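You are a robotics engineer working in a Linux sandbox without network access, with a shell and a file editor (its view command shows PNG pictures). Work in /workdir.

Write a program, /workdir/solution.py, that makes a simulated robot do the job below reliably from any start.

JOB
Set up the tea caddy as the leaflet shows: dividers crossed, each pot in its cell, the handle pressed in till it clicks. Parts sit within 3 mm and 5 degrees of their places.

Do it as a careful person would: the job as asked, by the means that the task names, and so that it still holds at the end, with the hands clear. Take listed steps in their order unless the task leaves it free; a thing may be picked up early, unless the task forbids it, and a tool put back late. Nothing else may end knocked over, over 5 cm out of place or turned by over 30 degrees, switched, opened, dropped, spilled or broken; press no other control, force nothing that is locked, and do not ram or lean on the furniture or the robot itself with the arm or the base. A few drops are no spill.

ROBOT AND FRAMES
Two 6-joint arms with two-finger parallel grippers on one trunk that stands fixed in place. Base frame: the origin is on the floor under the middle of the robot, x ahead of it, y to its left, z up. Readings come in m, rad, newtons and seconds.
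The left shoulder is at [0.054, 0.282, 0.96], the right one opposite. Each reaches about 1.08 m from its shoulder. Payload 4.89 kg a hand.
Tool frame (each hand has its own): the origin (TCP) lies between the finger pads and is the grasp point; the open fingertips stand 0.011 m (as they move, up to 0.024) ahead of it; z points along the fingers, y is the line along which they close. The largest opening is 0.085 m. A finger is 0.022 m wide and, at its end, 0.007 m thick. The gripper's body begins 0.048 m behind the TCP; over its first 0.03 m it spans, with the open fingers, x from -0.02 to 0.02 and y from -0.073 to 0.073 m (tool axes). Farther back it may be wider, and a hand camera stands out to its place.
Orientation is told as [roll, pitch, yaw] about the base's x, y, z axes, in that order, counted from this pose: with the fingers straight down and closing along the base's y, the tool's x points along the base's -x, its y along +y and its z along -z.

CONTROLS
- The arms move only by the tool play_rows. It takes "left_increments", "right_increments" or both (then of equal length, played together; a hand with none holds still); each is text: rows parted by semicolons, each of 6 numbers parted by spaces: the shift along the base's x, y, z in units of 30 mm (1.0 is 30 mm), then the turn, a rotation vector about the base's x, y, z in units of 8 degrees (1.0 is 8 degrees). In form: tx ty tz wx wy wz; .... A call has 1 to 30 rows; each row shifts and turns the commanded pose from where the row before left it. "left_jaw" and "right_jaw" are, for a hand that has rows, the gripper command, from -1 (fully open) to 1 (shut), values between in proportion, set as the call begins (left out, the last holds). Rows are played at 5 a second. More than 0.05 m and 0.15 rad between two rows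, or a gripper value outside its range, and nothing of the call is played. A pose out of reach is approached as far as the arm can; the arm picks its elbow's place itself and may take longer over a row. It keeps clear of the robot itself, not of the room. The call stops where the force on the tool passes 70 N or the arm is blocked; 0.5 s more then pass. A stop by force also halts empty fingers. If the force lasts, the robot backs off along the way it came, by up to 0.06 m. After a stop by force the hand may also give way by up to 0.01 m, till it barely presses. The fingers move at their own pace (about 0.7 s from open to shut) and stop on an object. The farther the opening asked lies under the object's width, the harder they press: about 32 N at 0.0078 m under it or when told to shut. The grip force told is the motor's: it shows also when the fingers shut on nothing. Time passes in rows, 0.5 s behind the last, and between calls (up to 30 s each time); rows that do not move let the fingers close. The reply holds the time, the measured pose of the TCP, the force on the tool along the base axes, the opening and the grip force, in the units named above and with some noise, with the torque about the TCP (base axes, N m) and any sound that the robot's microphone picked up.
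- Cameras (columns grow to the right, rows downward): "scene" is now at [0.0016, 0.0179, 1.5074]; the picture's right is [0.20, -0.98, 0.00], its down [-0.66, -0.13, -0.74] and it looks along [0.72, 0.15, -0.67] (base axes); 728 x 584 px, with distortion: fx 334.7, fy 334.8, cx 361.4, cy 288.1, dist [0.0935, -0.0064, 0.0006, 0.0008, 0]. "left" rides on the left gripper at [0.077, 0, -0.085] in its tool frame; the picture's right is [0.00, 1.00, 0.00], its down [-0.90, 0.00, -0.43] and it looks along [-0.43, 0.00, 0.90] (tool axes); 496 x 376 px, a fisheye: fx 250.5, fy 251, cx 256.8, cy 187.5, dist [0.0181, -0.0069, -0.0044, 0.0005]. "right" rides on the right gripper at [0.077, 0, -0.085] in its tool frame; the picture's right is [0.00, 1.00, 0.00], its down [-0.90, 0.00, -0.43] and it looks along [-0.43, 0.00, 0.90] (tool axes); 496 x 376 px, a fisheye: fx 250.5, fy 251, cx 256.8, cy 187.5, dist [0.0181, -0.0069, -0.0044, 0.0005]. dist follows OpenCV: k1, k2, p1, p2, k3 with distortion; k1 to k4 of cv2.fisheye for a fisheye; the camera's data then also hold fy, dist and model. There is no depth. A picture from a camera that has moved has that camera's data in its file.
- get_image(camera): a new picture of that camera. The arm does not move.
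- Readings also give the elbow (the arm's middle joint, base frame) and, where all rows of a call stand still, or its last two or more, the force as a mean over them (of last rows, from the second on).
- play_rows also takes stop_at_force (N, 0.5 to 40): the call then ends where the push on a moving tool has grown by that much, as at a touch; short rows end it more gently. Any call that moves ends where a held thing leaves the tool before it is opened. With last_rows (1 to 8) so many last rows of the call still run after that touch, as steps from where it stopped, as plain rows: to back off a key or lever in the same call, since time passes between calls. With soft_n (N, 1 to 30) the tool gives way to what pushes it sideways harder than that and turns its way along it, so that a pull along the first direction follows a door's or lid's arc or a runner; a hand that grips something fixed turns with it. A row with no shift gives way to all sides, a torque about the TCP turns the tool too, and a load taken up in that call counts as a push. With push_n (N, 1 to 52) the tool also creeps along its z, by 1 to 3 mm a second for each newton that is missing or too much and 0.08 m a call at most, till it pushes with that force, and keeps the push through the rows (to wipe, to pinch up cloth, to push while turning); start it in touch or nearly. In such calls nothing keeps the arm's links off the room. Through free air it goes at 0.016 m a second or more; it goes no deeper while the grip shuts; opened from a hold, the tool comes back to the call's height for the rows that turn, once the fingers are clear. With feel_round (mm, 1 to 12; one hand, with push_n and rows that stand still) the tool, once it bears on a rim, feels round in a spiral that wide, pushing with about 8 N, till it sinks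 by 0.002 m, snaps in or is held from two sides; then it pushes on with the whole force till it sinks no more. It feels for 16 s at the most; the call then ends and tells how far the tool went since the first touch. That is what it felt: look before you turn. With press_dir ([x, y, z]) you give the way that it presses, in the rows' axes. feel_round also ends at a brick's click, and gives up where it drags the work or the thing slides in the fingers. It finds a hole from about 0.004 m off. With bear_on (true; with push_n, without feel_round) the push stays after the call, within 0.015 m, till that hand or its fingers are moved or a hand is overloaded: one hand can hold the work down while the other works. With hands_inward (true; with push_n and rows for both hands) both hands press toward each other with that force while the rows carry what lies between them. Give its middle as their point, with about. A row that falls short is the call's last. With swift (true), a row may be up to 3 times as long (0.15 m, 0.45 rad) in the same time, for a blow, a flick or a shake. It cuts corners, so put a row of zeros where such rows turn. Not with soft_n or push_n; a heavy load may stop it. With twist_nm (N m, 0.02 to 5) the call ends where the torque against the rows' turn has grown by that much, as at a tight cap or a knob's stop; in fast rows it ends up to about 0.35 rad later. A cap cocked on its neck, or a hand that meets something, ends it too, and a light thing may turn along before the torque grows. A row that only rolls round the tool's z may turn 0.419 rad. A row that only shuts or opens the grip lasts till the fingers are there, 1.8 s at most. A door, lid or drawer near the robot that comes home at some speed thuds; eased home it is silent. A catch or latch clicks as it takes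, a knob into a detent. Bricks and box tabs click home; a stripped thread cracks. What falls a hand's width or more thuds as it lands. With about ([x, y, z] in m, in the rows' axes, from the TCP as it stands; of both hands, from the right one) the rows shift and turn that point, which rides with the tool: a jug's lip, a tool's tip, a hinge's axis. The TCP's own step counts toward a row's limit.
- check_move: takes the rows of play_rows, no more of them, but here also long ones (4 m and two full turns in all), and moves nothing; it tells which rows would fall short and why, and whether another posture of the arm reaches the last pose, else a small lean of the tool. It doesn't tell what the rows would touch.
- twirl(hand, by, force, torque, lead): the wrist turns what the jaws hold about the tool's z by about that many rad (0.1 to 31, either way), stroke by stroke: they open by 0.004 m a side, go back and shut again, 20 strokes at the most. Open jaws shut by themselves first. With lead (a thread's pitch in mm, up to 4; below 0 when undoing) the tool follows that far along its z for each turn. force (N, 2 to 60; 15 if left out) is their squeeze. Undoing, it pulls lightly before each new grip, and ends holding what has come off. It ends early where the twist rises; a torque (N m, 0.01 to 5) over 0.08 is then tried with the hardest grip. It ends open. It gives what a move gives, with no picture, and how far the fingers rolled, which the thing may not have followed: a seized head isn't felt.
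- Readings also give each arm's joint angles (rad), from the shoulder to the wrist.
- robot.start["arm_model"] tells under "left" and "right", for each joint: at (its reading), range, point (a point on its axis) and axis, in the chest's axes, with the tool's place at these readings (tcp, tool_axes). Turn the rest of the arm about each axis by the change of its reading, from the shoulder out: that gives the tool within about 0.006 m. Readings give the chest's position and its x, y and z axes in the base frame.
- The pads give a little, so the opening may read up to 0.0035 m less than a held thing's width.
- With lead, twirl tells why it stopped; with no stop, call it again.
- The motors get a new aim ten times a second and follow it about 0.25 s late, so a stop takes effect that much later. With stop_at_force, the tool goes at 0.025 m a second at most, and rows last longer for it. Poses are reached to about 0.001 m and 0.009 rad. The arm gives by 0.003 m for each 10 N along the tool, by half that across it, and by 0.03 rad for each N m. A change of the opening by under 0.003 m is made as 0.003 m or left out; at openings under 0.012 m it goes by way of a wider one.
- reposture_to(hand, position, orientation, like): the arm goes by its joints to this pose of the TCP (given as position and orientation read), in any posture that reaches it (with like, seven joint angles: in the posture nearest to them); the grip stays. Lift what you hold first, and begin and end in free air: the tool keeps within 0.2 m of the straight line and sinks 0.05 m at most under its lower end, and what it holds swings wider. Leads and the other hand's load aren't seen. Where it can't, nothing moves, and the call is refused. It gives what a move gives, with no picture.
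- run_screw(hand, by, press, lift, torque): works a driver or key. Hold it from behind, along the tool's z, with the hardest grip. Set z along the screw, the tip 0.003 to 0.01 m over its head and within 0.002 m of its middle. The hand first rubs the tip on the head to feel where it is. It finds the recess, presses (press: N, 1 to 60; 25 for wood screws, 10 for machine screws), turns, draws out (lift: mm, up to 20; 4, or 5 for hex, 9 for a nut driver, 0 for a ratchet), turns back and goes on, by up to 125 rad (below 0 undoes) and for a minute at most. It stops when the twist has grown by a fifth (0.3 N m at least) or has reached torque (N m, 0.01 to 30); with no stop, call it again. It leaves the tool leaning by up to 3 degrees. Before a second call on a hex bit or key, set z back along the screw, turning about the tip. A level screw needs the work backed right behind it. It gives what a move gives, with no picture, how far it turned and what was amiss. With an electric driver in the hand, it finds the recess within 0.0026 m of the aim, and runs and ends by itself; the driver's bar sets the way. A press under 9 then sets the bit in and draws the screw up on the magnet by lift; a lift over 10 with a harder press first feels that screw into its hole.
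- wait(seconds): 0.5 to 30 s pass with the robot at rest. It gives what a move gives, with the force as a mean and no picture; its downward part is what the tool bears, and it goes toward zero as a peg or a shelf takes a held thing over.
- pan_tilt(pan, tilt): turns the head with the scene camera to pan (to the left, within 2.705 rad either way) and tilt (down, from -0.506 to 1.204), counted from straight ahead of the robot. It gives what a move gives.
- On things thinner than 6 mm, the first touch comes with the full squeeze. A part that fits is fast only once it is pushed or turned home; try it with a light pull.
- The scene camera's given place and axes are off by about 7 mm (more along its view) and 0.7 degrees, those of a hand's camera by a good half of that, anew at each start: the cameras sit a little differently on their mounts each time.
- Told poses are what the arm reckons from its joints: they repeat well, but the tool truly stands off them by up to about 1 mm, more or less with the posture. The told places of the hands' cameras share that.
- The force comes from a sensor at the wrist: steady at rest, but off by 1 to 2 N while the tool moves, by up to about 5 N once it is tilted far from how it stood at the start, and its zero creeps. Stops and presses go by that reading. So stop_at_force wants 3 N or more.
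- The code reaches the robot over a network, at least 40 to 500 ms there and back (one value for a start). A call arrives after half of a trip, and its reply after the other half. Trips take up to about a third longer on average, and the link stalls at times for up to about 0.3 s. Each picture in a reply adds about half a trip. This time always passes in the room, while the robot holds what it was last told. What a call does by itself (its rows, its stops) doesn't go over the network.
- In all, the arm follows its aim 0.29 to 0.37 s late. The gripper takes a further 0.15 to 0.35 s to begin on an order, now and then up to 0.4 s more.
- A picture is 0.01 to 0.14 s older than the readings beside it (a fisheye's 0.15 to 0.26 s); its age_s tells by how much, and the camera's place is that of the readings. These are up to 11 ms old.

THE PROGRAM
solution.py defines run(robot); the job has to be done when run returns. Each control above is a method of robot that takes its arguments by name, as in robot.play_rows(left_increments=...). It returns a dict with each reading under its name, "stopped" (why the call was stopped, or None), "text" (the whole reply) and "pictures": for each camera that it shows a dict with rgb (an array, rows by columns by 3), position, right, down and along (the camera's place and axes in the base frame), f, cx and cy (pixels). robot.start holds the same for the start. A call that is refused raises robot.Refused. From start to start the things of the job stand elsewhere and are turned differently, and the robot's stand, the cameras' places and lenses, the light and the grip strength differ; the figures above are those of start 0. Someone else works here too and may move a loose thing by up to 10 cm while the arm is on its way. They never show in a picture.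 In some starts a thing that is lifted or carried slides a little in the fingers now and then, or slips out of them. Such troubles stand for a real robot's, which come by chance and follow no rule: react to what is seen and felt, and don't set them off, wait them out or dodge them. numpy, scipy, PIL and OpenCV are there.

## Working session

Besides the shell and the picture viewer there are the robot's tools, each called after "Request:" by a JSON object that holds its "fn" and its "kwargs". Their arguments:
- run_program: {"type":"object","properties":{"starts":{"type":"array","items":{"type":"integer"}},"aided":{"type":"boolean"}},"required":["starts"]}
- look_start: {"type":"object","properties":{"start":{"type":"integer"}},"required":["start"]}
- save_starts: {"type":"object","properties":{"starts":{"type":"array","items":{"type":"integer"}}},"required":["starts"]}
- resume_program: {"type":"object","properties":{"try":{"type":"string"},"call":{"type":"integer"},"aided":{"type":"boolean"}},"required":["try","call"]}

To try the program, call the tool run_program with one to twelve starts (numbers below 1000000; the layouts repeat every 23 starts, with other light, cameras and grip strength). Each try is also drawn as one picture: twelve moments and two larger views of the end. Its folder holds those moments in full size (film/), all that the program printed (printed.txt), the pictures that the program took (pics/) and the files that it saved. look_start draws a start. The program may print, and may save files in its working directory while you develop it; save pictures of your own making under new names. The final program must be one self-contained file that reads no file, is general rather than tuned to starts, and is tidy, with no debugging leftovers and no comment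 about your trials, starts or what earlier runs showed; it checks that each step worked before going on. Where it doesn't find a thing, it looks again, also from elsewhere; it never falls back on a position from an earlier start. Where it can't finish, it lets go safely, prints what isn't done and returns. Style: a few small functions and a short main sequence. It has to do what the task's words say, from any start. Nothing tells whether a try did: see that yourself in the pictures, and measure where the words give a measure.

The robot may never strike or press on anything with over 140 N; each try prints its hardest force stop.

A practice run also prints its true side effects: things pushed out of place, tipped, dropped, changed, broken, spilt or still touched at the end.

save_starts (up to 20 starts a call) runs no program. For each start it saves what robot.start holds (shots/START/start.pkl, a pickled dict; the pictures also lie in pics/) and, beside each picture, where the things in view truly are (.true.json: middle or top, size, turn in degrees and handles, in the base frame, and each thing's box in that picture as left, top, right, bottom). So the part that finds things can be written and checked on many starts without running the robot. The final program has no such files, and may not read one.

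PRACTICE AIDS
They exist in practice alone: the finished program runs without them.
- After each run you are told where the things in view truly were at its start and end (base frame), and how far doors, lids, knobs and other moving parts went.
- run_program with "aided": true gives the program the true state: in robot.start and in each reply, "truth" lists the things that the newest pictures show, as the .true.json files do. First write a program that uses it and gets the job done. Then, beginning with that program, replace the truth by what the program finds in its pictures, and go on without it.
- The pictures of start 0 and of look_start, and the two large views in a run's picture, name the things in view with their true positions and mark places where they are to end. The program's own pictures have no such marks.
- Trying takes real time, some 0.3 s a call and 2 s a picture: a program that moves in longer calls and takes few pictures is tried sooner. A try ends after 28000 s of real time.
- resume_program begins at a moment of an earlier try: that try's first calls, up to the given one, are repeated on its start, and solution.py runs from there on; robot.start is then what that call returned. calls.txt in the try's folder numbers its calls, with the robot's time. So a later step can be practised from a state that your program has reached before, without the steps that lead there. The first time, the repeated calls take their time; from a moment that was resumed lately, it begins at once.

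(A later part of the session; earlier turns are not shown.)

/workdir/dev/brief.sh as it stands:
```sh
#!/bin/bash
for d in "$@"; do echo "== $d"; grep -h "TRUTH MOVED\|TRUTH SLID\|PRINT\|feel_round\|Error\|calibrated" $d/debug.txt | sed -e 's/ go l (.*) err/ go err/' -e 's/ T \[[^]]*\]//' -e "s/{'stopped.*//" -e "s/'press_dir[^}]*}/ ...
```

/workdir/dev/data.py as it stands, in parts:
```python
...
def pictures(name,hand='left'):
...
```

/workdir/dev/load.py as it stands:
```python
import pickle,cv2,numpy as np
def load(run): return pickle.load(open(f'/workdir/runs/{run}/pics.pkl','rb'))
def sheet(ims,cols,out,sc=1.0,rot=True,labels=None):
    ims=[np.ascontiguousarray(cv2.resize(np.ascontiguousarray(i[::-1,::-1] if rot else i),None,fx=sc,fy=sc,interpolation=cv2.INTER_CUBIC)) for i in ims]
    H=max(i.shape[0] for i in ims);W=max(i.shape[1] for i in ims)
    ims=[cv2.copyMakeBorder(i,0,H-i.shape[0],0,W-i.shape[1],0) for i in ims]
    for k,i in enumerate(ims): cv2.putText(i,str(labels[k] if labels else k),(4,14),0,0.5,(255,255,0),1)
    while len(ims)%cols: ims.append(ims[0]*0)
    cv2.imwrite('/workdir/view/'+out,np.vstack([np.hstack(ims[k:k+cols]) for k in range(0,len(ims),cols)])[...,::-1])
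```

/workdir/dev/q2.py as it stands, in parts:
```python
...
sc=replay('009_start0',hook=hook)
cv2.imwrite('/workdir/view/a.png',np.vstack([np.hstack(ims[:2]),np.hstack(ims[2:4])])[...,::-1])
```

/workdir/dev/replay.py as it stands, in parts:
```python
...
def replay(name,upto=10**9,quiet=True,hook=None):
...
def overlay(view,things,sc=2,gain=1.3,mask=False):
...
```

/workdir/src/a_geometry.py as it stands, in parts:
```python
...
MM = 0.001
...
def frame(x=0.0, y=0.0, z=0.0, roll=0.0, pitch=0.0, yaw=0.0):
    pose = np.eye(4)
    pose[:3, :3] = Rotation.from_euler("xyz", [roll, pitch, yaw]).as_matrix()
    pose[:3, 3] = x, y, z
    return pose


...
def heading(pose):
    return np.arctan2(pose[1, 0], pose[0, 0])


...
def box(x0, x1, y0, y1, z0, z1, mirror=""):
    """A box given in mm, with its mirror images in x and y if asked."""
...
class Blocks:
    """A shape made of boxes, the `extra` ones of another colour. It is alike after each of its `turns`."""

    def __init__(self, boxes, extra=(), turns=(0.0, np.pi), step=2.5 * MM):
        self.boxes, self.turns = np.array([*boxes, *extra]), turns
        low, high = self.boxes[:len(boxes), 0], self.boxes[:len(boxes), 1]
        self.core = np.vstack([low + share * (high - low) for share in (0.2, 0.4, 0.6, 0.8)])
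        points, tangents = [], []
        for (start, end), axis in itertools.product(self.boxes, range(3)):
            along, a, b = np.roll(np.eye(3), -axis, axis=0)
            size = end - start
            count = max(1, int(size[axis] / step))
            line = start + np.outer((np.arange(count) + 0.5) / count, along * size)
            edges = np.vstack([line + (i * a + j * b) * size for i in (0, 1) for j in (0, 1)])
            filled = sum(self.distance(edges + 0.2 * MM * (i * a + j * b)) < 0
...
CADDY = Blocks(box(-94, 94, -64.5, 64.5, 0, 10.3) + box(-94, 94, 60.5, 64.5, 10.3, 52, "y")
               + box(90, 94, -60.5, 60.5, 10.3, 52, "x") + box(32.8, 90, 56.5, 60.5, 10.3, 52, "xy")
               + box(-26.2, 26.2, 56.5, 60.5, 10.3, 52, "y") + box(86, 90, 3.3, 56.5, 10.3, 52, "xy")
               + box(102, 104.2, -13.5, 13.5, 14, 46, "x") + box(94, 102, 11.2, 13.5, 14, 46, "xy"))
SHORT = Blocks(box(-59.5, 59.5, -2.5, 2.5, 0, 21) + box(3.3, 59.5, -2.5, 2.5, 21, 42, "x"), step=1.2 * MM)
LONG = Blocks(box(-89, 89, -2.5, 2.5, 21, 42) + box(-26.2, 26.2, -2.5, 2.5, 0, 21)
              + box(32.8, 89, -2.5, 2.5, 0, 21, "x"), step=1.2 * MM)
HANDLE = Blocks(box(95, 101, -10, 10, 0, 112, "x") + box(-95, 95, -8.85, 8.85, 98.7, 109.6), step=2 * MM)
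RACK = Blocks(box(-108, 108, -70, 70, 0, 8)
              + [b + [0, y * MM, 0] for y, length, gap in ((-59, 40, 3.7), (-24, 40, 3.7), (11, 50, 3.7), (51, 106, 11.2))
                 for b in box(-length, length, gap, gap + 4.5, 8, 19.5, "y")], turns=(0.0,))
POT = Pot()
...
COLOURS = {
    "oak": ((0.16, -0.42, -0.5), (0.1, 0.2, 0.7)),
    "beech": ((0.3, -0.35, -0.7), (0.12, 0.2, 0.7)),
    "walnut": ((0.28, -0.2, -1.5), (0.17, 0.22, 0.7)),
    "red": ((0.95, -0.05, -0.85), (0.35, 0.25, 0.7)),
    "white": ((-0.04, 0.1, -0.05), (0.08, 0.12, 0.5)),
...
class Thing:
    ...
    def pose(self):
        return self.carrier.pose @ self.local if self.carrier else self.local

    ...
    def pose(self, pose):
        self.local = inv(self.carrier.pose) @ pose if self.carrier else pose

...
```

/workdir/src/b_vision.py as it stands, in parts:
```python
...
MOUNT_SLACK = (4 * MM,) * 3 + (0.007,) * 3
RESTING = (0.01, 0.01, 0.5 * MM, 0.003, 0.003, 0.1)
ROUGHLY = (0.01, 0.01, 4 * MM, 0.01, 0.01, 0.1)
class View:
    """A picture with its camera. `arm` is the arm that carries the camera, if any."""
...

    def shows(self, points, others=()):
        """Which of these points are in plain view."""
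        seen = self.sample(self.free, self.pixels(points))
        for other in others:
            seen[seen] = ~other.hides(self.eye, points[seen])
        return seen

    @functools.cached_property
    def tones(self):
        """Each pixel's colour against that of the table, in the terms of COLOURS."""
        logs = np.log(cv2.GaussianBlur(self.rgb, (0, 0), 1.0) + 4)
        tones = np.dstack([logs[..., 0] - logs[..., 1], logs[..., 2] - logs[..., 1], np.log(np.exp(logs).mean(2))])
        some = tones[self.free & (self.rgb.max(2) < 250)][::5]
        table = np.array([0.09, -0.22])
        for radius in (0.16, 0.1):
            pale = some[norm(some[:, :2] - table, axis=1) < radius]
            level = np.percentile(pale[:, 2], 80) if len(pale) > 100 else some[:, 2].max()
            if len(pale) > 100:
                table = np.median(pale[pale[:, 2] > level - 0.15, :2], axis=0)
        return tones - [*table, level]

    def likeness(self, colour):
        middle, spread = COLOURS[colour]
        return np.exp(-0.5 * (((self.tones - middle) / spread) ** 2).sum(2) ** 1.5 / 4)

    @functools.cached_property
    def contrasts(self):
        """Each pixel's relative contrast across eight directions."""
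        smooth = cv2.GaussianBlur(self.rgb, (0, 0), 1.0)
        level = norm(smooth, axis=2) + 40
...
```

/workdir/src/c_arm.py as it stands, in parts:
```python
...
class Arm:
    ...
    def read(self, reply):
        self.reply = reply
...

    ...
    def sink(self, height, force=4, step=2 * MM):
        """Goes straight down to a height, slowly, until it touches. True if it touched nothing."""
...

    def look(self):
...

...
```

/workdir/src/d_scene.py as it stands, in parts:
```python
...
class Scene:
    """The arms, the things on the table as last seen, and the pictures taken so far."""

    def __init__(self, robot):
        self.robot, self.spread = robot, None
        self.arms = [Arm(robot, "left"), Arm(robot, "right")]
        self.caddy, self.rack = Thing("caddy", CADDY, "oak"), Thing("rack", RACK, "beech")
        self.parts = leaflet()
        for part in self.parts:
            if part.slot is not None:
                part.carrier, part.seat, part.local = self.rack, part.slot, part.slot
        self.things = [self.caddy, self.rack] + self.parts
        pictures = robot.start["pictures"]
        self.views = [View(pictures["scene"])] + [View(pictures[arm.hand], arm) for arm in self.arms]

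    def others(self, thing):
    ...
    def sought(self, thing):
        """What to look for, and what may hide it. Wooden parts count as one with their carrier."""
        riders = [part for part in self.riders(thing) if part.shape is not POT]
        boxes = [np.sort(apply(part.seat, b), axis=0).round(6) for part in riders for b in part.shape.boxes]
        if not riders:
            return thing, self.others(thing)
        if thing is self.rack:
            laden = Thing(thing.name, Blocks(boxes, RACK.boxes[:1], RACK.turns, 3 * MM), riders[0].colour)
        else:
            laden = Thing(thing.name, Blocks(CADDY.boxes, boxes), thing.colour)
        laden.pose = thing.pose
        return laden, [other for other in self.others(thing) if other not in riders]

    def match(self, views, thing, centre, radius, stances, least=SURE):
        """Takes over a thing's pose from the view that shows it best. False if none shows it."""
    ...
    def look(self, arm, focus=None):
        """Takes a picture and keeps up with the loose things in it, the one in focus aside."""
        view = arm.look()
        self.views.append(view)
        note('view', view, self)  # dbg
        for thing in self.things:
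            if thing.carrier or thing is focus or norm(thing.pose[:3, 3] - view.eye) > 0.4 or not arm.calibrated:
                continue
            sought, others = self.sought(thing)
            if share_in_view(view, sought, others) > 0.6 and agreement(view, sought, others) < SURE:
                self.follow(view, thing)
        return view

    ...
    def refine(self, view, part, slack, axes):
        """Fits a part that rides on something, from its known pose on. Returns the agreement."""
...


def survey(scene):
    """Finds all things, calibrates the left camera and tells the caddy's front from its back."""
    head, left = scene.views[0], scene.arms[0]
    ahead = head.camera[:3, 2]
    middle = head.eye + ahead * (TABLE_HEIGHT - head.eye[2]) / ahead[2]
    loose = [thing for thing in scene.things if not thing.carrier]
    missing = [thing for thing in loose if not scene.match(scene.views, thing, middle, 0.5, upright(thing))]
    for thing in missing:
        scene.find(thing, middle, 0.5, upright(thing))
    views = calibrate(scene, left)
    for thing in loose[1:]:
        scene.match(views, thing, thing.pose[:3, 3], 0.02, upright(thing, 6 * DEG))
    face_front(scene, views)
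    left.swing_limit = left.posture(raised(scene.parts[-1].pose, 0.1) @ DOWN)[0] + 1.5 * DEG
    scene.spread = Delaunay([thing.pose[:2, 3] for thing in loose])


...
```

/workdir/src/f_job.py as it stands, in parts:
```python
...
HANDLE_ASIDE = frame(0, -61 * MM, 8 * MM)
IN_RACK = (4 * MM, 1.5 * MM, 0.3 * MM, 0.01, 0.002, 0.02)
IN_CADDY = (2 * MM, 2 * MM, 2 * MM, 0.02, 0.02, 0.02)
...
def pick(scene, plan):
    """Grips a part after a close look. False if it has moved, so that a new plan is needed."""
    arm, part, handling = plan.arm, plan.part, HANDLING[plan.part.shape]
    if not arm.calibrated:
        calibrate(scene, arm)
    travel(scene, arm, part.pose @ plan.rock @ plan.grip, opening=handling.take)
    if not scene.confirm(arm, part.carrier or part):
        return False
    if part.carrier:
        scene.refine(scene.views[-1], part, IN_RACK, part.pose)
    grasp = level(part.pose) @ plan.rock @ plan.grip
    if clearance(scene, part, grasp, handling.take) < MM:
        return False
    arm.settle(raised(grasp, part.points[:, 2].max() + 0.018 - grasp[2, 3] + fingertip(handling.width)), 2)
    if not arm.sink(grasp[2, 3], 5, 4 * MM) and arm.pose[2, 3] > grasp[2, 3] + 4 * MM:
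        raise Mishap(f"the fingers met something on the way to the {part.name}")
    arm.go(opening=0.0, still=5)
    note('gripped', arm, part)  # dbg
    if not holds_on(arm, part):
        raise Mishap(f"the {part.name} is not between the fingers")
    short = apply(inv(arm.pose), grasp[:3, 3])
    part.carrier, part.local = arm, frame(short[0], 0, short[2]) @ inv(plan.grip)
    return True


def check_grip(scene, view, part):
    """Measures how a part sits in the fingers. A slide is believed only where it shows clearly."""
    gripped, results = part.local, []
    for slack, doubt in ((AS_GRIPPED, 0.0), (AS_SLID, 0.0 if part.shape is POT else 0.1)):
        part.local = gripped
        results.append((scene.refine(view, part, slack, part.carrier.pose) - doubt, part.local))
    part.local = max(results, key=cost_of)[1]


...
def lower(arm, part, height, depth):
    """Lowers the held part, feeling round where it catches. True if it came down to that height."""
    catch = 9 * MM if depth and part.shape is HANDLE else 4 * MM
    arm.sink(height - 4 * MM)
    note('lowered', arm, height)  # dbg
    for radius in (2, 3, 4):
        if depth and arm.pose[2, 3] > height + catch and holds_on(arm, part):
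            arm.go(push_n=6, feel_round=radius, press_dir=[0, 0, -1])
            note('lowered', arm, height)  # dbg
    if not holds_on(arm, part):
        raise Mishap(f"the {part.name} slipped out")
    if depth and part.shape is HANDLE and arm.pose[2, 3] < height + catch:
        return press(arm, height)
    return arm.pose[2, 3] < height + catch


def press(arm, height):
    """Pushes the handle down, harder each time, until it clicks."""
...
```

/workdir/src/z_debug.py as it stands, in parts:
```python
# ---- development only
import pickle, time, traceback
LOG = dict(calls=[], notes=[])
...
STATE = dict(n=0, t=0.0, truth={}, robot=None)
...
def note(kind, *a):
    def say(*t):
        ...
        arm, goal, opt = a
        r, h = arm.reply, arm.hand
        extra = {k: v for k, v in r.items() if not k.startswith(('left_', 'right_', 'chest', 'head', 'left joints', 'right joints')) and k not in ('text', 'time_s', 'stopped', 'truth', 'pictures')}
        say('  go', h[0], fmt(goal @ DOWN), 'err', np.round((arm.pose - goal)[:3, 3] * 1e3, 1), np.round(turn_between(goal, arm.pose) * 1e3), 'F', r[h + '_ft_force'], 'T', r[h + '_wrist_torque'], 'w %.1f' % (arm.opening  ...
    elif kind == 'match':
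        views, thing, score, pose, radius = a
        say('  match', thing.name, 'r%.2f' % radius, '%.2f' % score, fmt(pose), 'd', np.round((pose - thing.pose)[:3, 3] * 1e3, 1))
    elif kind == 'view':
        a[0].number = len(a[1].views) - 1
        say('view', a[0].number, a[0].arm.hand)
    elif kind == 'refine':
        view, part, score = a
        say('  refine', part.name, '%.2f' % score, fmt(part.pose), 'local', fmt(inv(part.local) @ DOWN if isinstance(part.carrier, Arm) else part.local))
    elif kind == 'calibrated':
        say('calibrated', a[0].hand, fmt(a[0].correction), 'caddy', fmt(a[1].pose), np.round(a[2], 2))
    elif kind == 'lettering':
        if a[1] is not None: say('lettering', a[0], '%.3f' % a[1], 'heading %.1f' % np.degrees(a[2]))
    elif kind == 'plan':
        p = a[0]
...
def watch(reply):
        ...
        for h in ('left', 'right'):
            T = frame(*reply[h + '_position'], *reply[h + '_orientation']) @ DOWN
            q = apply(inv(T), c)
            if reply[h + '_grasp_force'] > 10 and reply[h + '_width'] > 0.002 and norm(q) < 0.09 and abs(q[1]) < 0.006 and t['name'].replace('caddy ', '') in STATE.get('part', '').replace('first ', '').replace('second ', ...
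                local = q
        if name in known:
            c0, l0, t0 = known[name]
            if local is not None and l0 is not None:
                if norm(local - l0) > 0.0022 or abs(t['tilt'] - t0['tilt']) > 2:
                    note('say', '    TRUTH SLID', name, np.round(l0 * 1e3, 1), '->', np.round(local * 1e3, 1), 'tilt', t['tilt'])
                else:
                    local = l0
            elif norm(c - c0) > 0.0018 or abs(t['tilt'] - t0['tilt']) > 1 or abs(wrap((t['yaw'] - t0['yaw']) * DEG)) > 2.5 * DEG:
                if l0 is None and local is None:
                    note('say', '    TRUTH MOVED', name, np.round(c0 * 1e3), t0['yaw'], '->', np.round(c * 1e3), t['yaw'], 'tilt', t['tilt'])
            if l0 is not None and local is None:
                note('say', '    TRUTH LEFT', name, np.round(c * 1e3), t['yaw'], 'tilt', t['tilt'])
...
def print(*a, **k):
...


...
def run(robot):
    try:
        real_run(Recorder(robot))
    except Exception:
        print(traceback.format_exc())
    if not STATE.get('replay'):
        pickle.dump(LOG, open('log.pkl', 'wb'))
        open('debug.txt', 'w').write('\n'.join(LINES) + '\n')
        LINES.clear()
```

```bash
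cd /workdir; for s in 0 1 4 6; do echo == $s; grep -E "refine handle" runs/015_start$s/debug.txt | sed -E 's/^\[([0-9]+) [^]]*\] */\1 /; s/\([-0-9. |]*\) local//; s/refine handle//' | tr '\n' ';'; echo; done; cd dev;  timeout 580 python - <<'E'
from replay import *
ims=[]
def hook(kind,*a):
    if kind=='refine' and STATE['n'] in (162,163,170,70) :
        sc=STATE['scene']
        ims.append(overlay(a[0],[a[1]],3)[0:840,440:1100])
        print(STATE['n'],file=sys.stderr)
    if kind=='view': del STATE['scene'].views[3:-5]
replay('015_start1',172,hook=hook)
cv2.imwrite('/workdir/view/a.png',np.hstack([ims[0],ims[-3],ims[-2]])[...,::-1])
E
```

```text
== 0
44  0.84  (0.3 50.8 7.6 | -0.16 -0.08 -0.04);50  0.79  (-0.2 -0.2 111.6 | -0.00 0.00 -0.01);50  0.82  (-0.2 -0.1 112.8 | 0.01 -0.66 0.02);55  0.85  (0.1 -61.0 5.9 | 0.03 -0.24 -0.00);154  0.85  (0.1 -60.9 6.0 | 0.03 -0.23 0.04);159  0.67  (0.5 -0.2 111.6 | 0.01 -0.00 0.05);159  0.73  (0.4 -0.3 110.8 | 0.02 -0.91 0.04);161  0.67  (0.5 -0.2 111.6 | -0.02 -0.00 -0.03);161  0.71  (0.3 -0.2 110.5 | -0.01 -0.84 -0.03);167  0.76  (0.8 -0.7 15.0 | -0.31 -0.77 0.08);
== 1
50  0.73  (0.3 51.0 8.2 | -0.04 -0.08 -0.04);55  0.76  (0.6 -0.3 112.3 | 0.04 0.00 -0.16);55  0.80  (0.6 -0.3 113.7 | 0.04 -0.30 -0.16);61  0.84  (1.4 -61.6 6.9 | -0.28 -1.00 0.02);162  0.86  (1.5 -61.5 6.9 | -0.28 -1.00 0.05);168  0.61  (-0.1 -0.6 111.7 | 0.08 -0.00 -0.17);168  0.70  (1.3 -0.6 112.5 | 0.08 -0.31 -0.17);170  0.60  (-0.1 -0.5 111.7 | 0.06 -0.00 -0.17);170  0.70  (1.2 -0.4 112.9 | 0.04 -0.69 -0.14);177  0.71  (1.2 -0.2 16.9 | -0.14 -0.03 -0.06);
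== 4
49  0.87  (0.5 51.2 8.7 | 0.07 -0.18 -0.02);54  0.76  (0.1 -0.7 113.0 | 0.08 0.00 -0.14);54  0.76  (0.3 -0.7 113.5 | 0.11 -0.06 -0.16);60  0.87  (1.2 -60.2 6.9 | 0.44 -0.91 0.03);162  0.88  (1.2 -60.4 6.9 | 0.32 -0.91 0.04);167  0.70  (-0.2 -1.0 112.8 | 0.09 -0.00 0.04);167  0.74  (0.3 -1.0 112.3 | 0.14 -0.30 0.03);169  0.71  (-0.2 -1.0 112.8 | 0.05 -0.00 0.07);169  0.73  (0.0 -1.0 112.5 | 0.08 -0.14 0.06);175  0.77  (1.3 0.7 17.1 | 0.34 -0.26 -0.08);
== 6
45  0.81  (0.3 50.9 8.0 | -0.07 -0.15 -0.02);50  0.76  (0.8 -0.5 111.7 | 0.06 0.00 0.09);50  0.79  (0.9 -0.6 112.9 | 0.07 -0.79 0.05);56  0.87  (0.9 -60.9 7.2 | 0.08 -0.71 0.04);160  0.86  (1.0 -60.8 7.3 | 0.10 -0.73 0.05);166  0.70  (0.0 -1.0 111.9 | 0.13 0.00 0.19);166  0.75  (0.6 -1.1 112.6 | 0.13 -0.34 0.18);168  0.63  (0.0 -0.3 111.9 | 0.04 0.00 0.09);168  0.74  (1.0 -0.3 112.0 | 0.04 -0.32 0.10);176  0.78  (1.0 -0.1 17.4 | -0.04 -0.60 0.05);70
70
162
170
170
```

View /workdir/view/a.png

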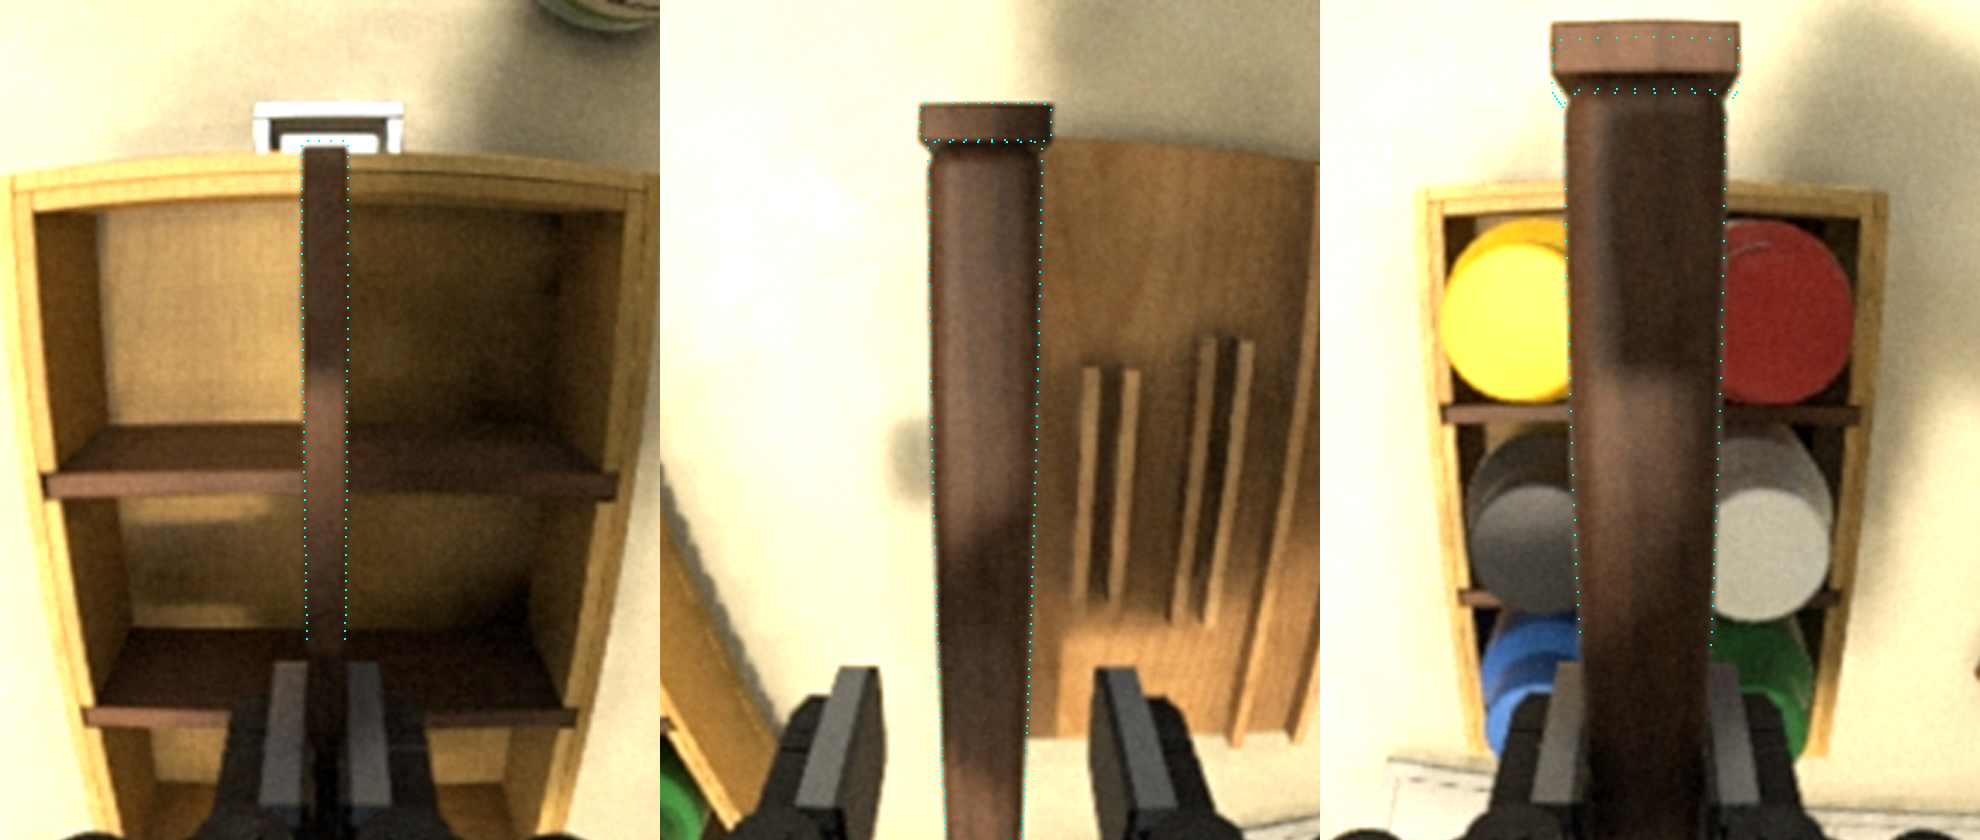

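```bash
cd /workdir; python - <<'E'
def sub(f, a, b, n=1):
    s=open(f).read(); assert s.count(a)>=1, (f,a); open(f,'w').write(s.replace(a,b) if n==0 else s.replace(a,b,n))
A,B,C,D,E_,F,Z=['src/'+x for x in 'a_geometry.py b_vision.py c_arm.py d_scene.py e_plan.py f_job.py z_debug.py'.split()]
sub(A,'''    """A shape made of boxes, the `extra` ones of another colour. It is alike after each of its `turns`."""

    def __init__(self, boxes, extra=(), turns=(0.0, np.pi), step=2.5 * MM):
        self.boxes, self.turns = np.array([*boxes, *extra]), turns
        low, high = self.boxes[:len(boxes), 0], self.boxes[:len(boxes), 1]
''','''    """A shape made of boxes, alike after each of its `turns` about z. Its `core` shows its colour."""

    def __init__(self, boxes, core=None, turns=(0.0, np.pi), step=2.5 * MM):
        self.boxes, self.turns = np.array(boxes), turns
        low, high = np.swapaxes(core or boxes, 0, 1)
''')
sub(A,'''SHORT = Blocks(''','''RIM = box(-90, 90, 59, 62, 49, 51, "y") * 2 + box(88.5, 91.5, -60, 60, 49, 51, "x")
SHORT = Blocks(''')
sub(D,'''Blocks(boxes, RACK.boxes[:1], RACK.turns, 3 * MM)''','''Blocks([*boxes, RACK.boxes[0]], boxes, RACK.turns, 3 * MM)''')
sub(D,'''Blocks(CADDY.boxes, boxes)''','''Blocks([*CADDY.boxes, *boxes], RIM)''')
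sub(A,'RIM = box(-90, 90, 59, 62, 49, 51, "y") * 2 +','RIM = box(0, 90, 59, 62, 49, 51, "xy") +')
sub(B,"RESTING = (0.01, 0.01, 0.5 * MM, 0.003, 0.003, 0.1)","RESTING = (0.01, 0.01, 0.3 * MM, 0.0002, 0.0002, 0.1)")
sub(B,'''        return tones - [*table, level]''','''        return tones - np.float32([*table, level])''')
sub(B,'''        middle, spread = COLOURS[colour]''','''        middle, spread = np.float32(COLOURS[colour])''')
sub(B,'''    @functools.cached_property
    def contrasts(self):
        """Each pixel's relative contrast across eight directions."""
        smooth = cv2.GaussianBlur(self.rgb, (0, 0), 1.0)
        level = norm(smooth, axis=2) + 40
        down, right = np.gradient(smooth, axis=(0, 1))
        return np.dstack([norm(np.cos(a) * right + np.sin(a) * down, axis=2) / level
                          for a in np.arange(8, dtype=np.float32) * np.float32(np.pi / 8)])

    @functools.cached_property
    def edges(self):
        """From 0 to 1: how clearly an edge crosses each of the eight directions."""
        aligned = self.contrasts / (self.contrasts.max(2, keepdims=True) + 1e-6)
        return np.minimum(self.contrasts / 0.04, 1) * aligned ** 6
''','''    @functools.cached_property
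    def edges(self):
        """From 0 to 1: how clearly an edge crosses each of eight directions at each pixel."""
        smooth = cv2.GaussianBlur(self.rgb, (0, 0), 1.0)
        down, right = np.gradient(smooth, axis=(0, 1)) / (norm(smooth, axis=2, keepdims=True) + 40)
        contrasts = np.dstack([norm(np.cos(a) * right + np.sin(a) * down, axis=2)
                               for a in np.arange(8, dtype=np.float32) * np.float32(np.pi / 8)])
        aligned = contrasts / (contrasts.max(2, keepdims=True) + 1e-6)
        return np.minimum(contrasts / 0.04, 1) * aligned ** 6
''')
sub(D,'''        pictures = robot.start["pictures"]
        self.views = [View(pictures["scene"])] + [View(pictures[arm.hand], arm) for arm in self.arms]
''','''        self.view = None
''')
sub(D,'"""The arms, the things on the table as last seen, and the pictures taken so far."""','"""The arms, the things on the table as last seen, and the latest view."""')
sub(D,'''        view = arm.look()
        self.views.append(view)
''','''        view = self.view = arm.look()
''')
sub(D,'''    head, left = scene.views[0], scene.arms[0]
''','''    pictures, left = scene.robot.start["pictures"], scene.arms[0]
    head = View(pictures["scene"])
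    views = [head] + [View(pictures[arm.hand], arm) for arm in scene.arms]
''')
sub(D,"scene.match(scene.views, thing","scene.match(views, thing")
sub(F,"scene.views[-1]","scene.view",0)
sub(F,'''    if part.carrier:
        scene.refine(scene.view, part, IN_RACK, part.pose)''','''    if part.carrier:
        part.local = frame(*part.local[:2, 3], part.seat[2, 3], yaw=heading(part.local))
        scene.refine(scene.view, part, IN_RACK, part.pose)''')
sub(F,"IN_RACK = (4 * MM, 1.5 * MM, 0.3 * MM, 0.01, 0.002, 0.02)","IN_RACK = (4 * MM, 1.5 * MM, 0.05 * MM, 0.01, 0.0002, 0.02)")
sub(F,"0.0 if part.shape is POT else 0.1","0.12 if part.shape in (SHORT, LONG) else 0.03")
sub(F,'''    catch = 9 * MM if depth and part.shape is HANDLE else 4 * MM
    arm.sink(height - 4 * MM)
''','''    catch = 14 * MM
    arm.sink(height - 6 * MM)
''')
sub(F,'''    if depth and part.shape is HANDLE and arm.pose[2, 3] < height + catch:
        return press(arm, height)
    return arm.pose[2, 3] < height + catch
''','''    if arm.pose[2, 3] > height + catch:
        return False
    if depth and part.shape is HANDLE:
        return press(arm, height)
    if depth and arm.pose[2, 3] > height + 2.5 * MM:
        arm.sink(height - 6 * MM, 10)
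        note('lowered', arm, height)  # dbg
    return True
''')
sub(Z,'''        a[0].number = len(a[1].views) - 1
        say('view', a[0].number, a[0].arm.hand)
''','''        pass
''')
sub(Z,"""        open('debug.txt', 'w')""","""        note('say', 'rss', resource.getrusage(0).ru_maxrss // 1024)
        open('debug.txt', 'w')""")
sub(Z,"import pickle, time, traceback","import pickle, resource, time, traceback")
sub(Z,"or abs(t['tilt'] - t0['tilt']) > 2:","or (abs(t['tilt'] - t0['tilt']) > 2 and t['tilt'] > t0['tilt']):")
E
./build.sh; cd dev; timeout 580 python - <<'E' | grep -E "match (caddy|rack)|Error|File|rss" | awk '{printf "%s%s%s ", $1,substr($5,1,1),$7}'; 
from replay import *
import resource
replay('015_start4',400,quiet=False)
print('rss 0 0 0 0 0',resource.getrusage(0).ru_maxrss//1024)
E
```

```text
1254 solution.py
[0c0.63 [0r0.71 [5c0.67 [7c0.79 [9c0.66 [11c0.69 [11r0.65 [13r0.72 [19c0.83 [21c0.84 [29c0.82 [31r0.71 [37c0.82 [39c0.82 [47c0.81 [49r0.80 [54r0.56 [60r0.71 [62r0.79 [68c0.77 [70c0.78 rss0251 DIVERGED at 75 play_rows get_image
```

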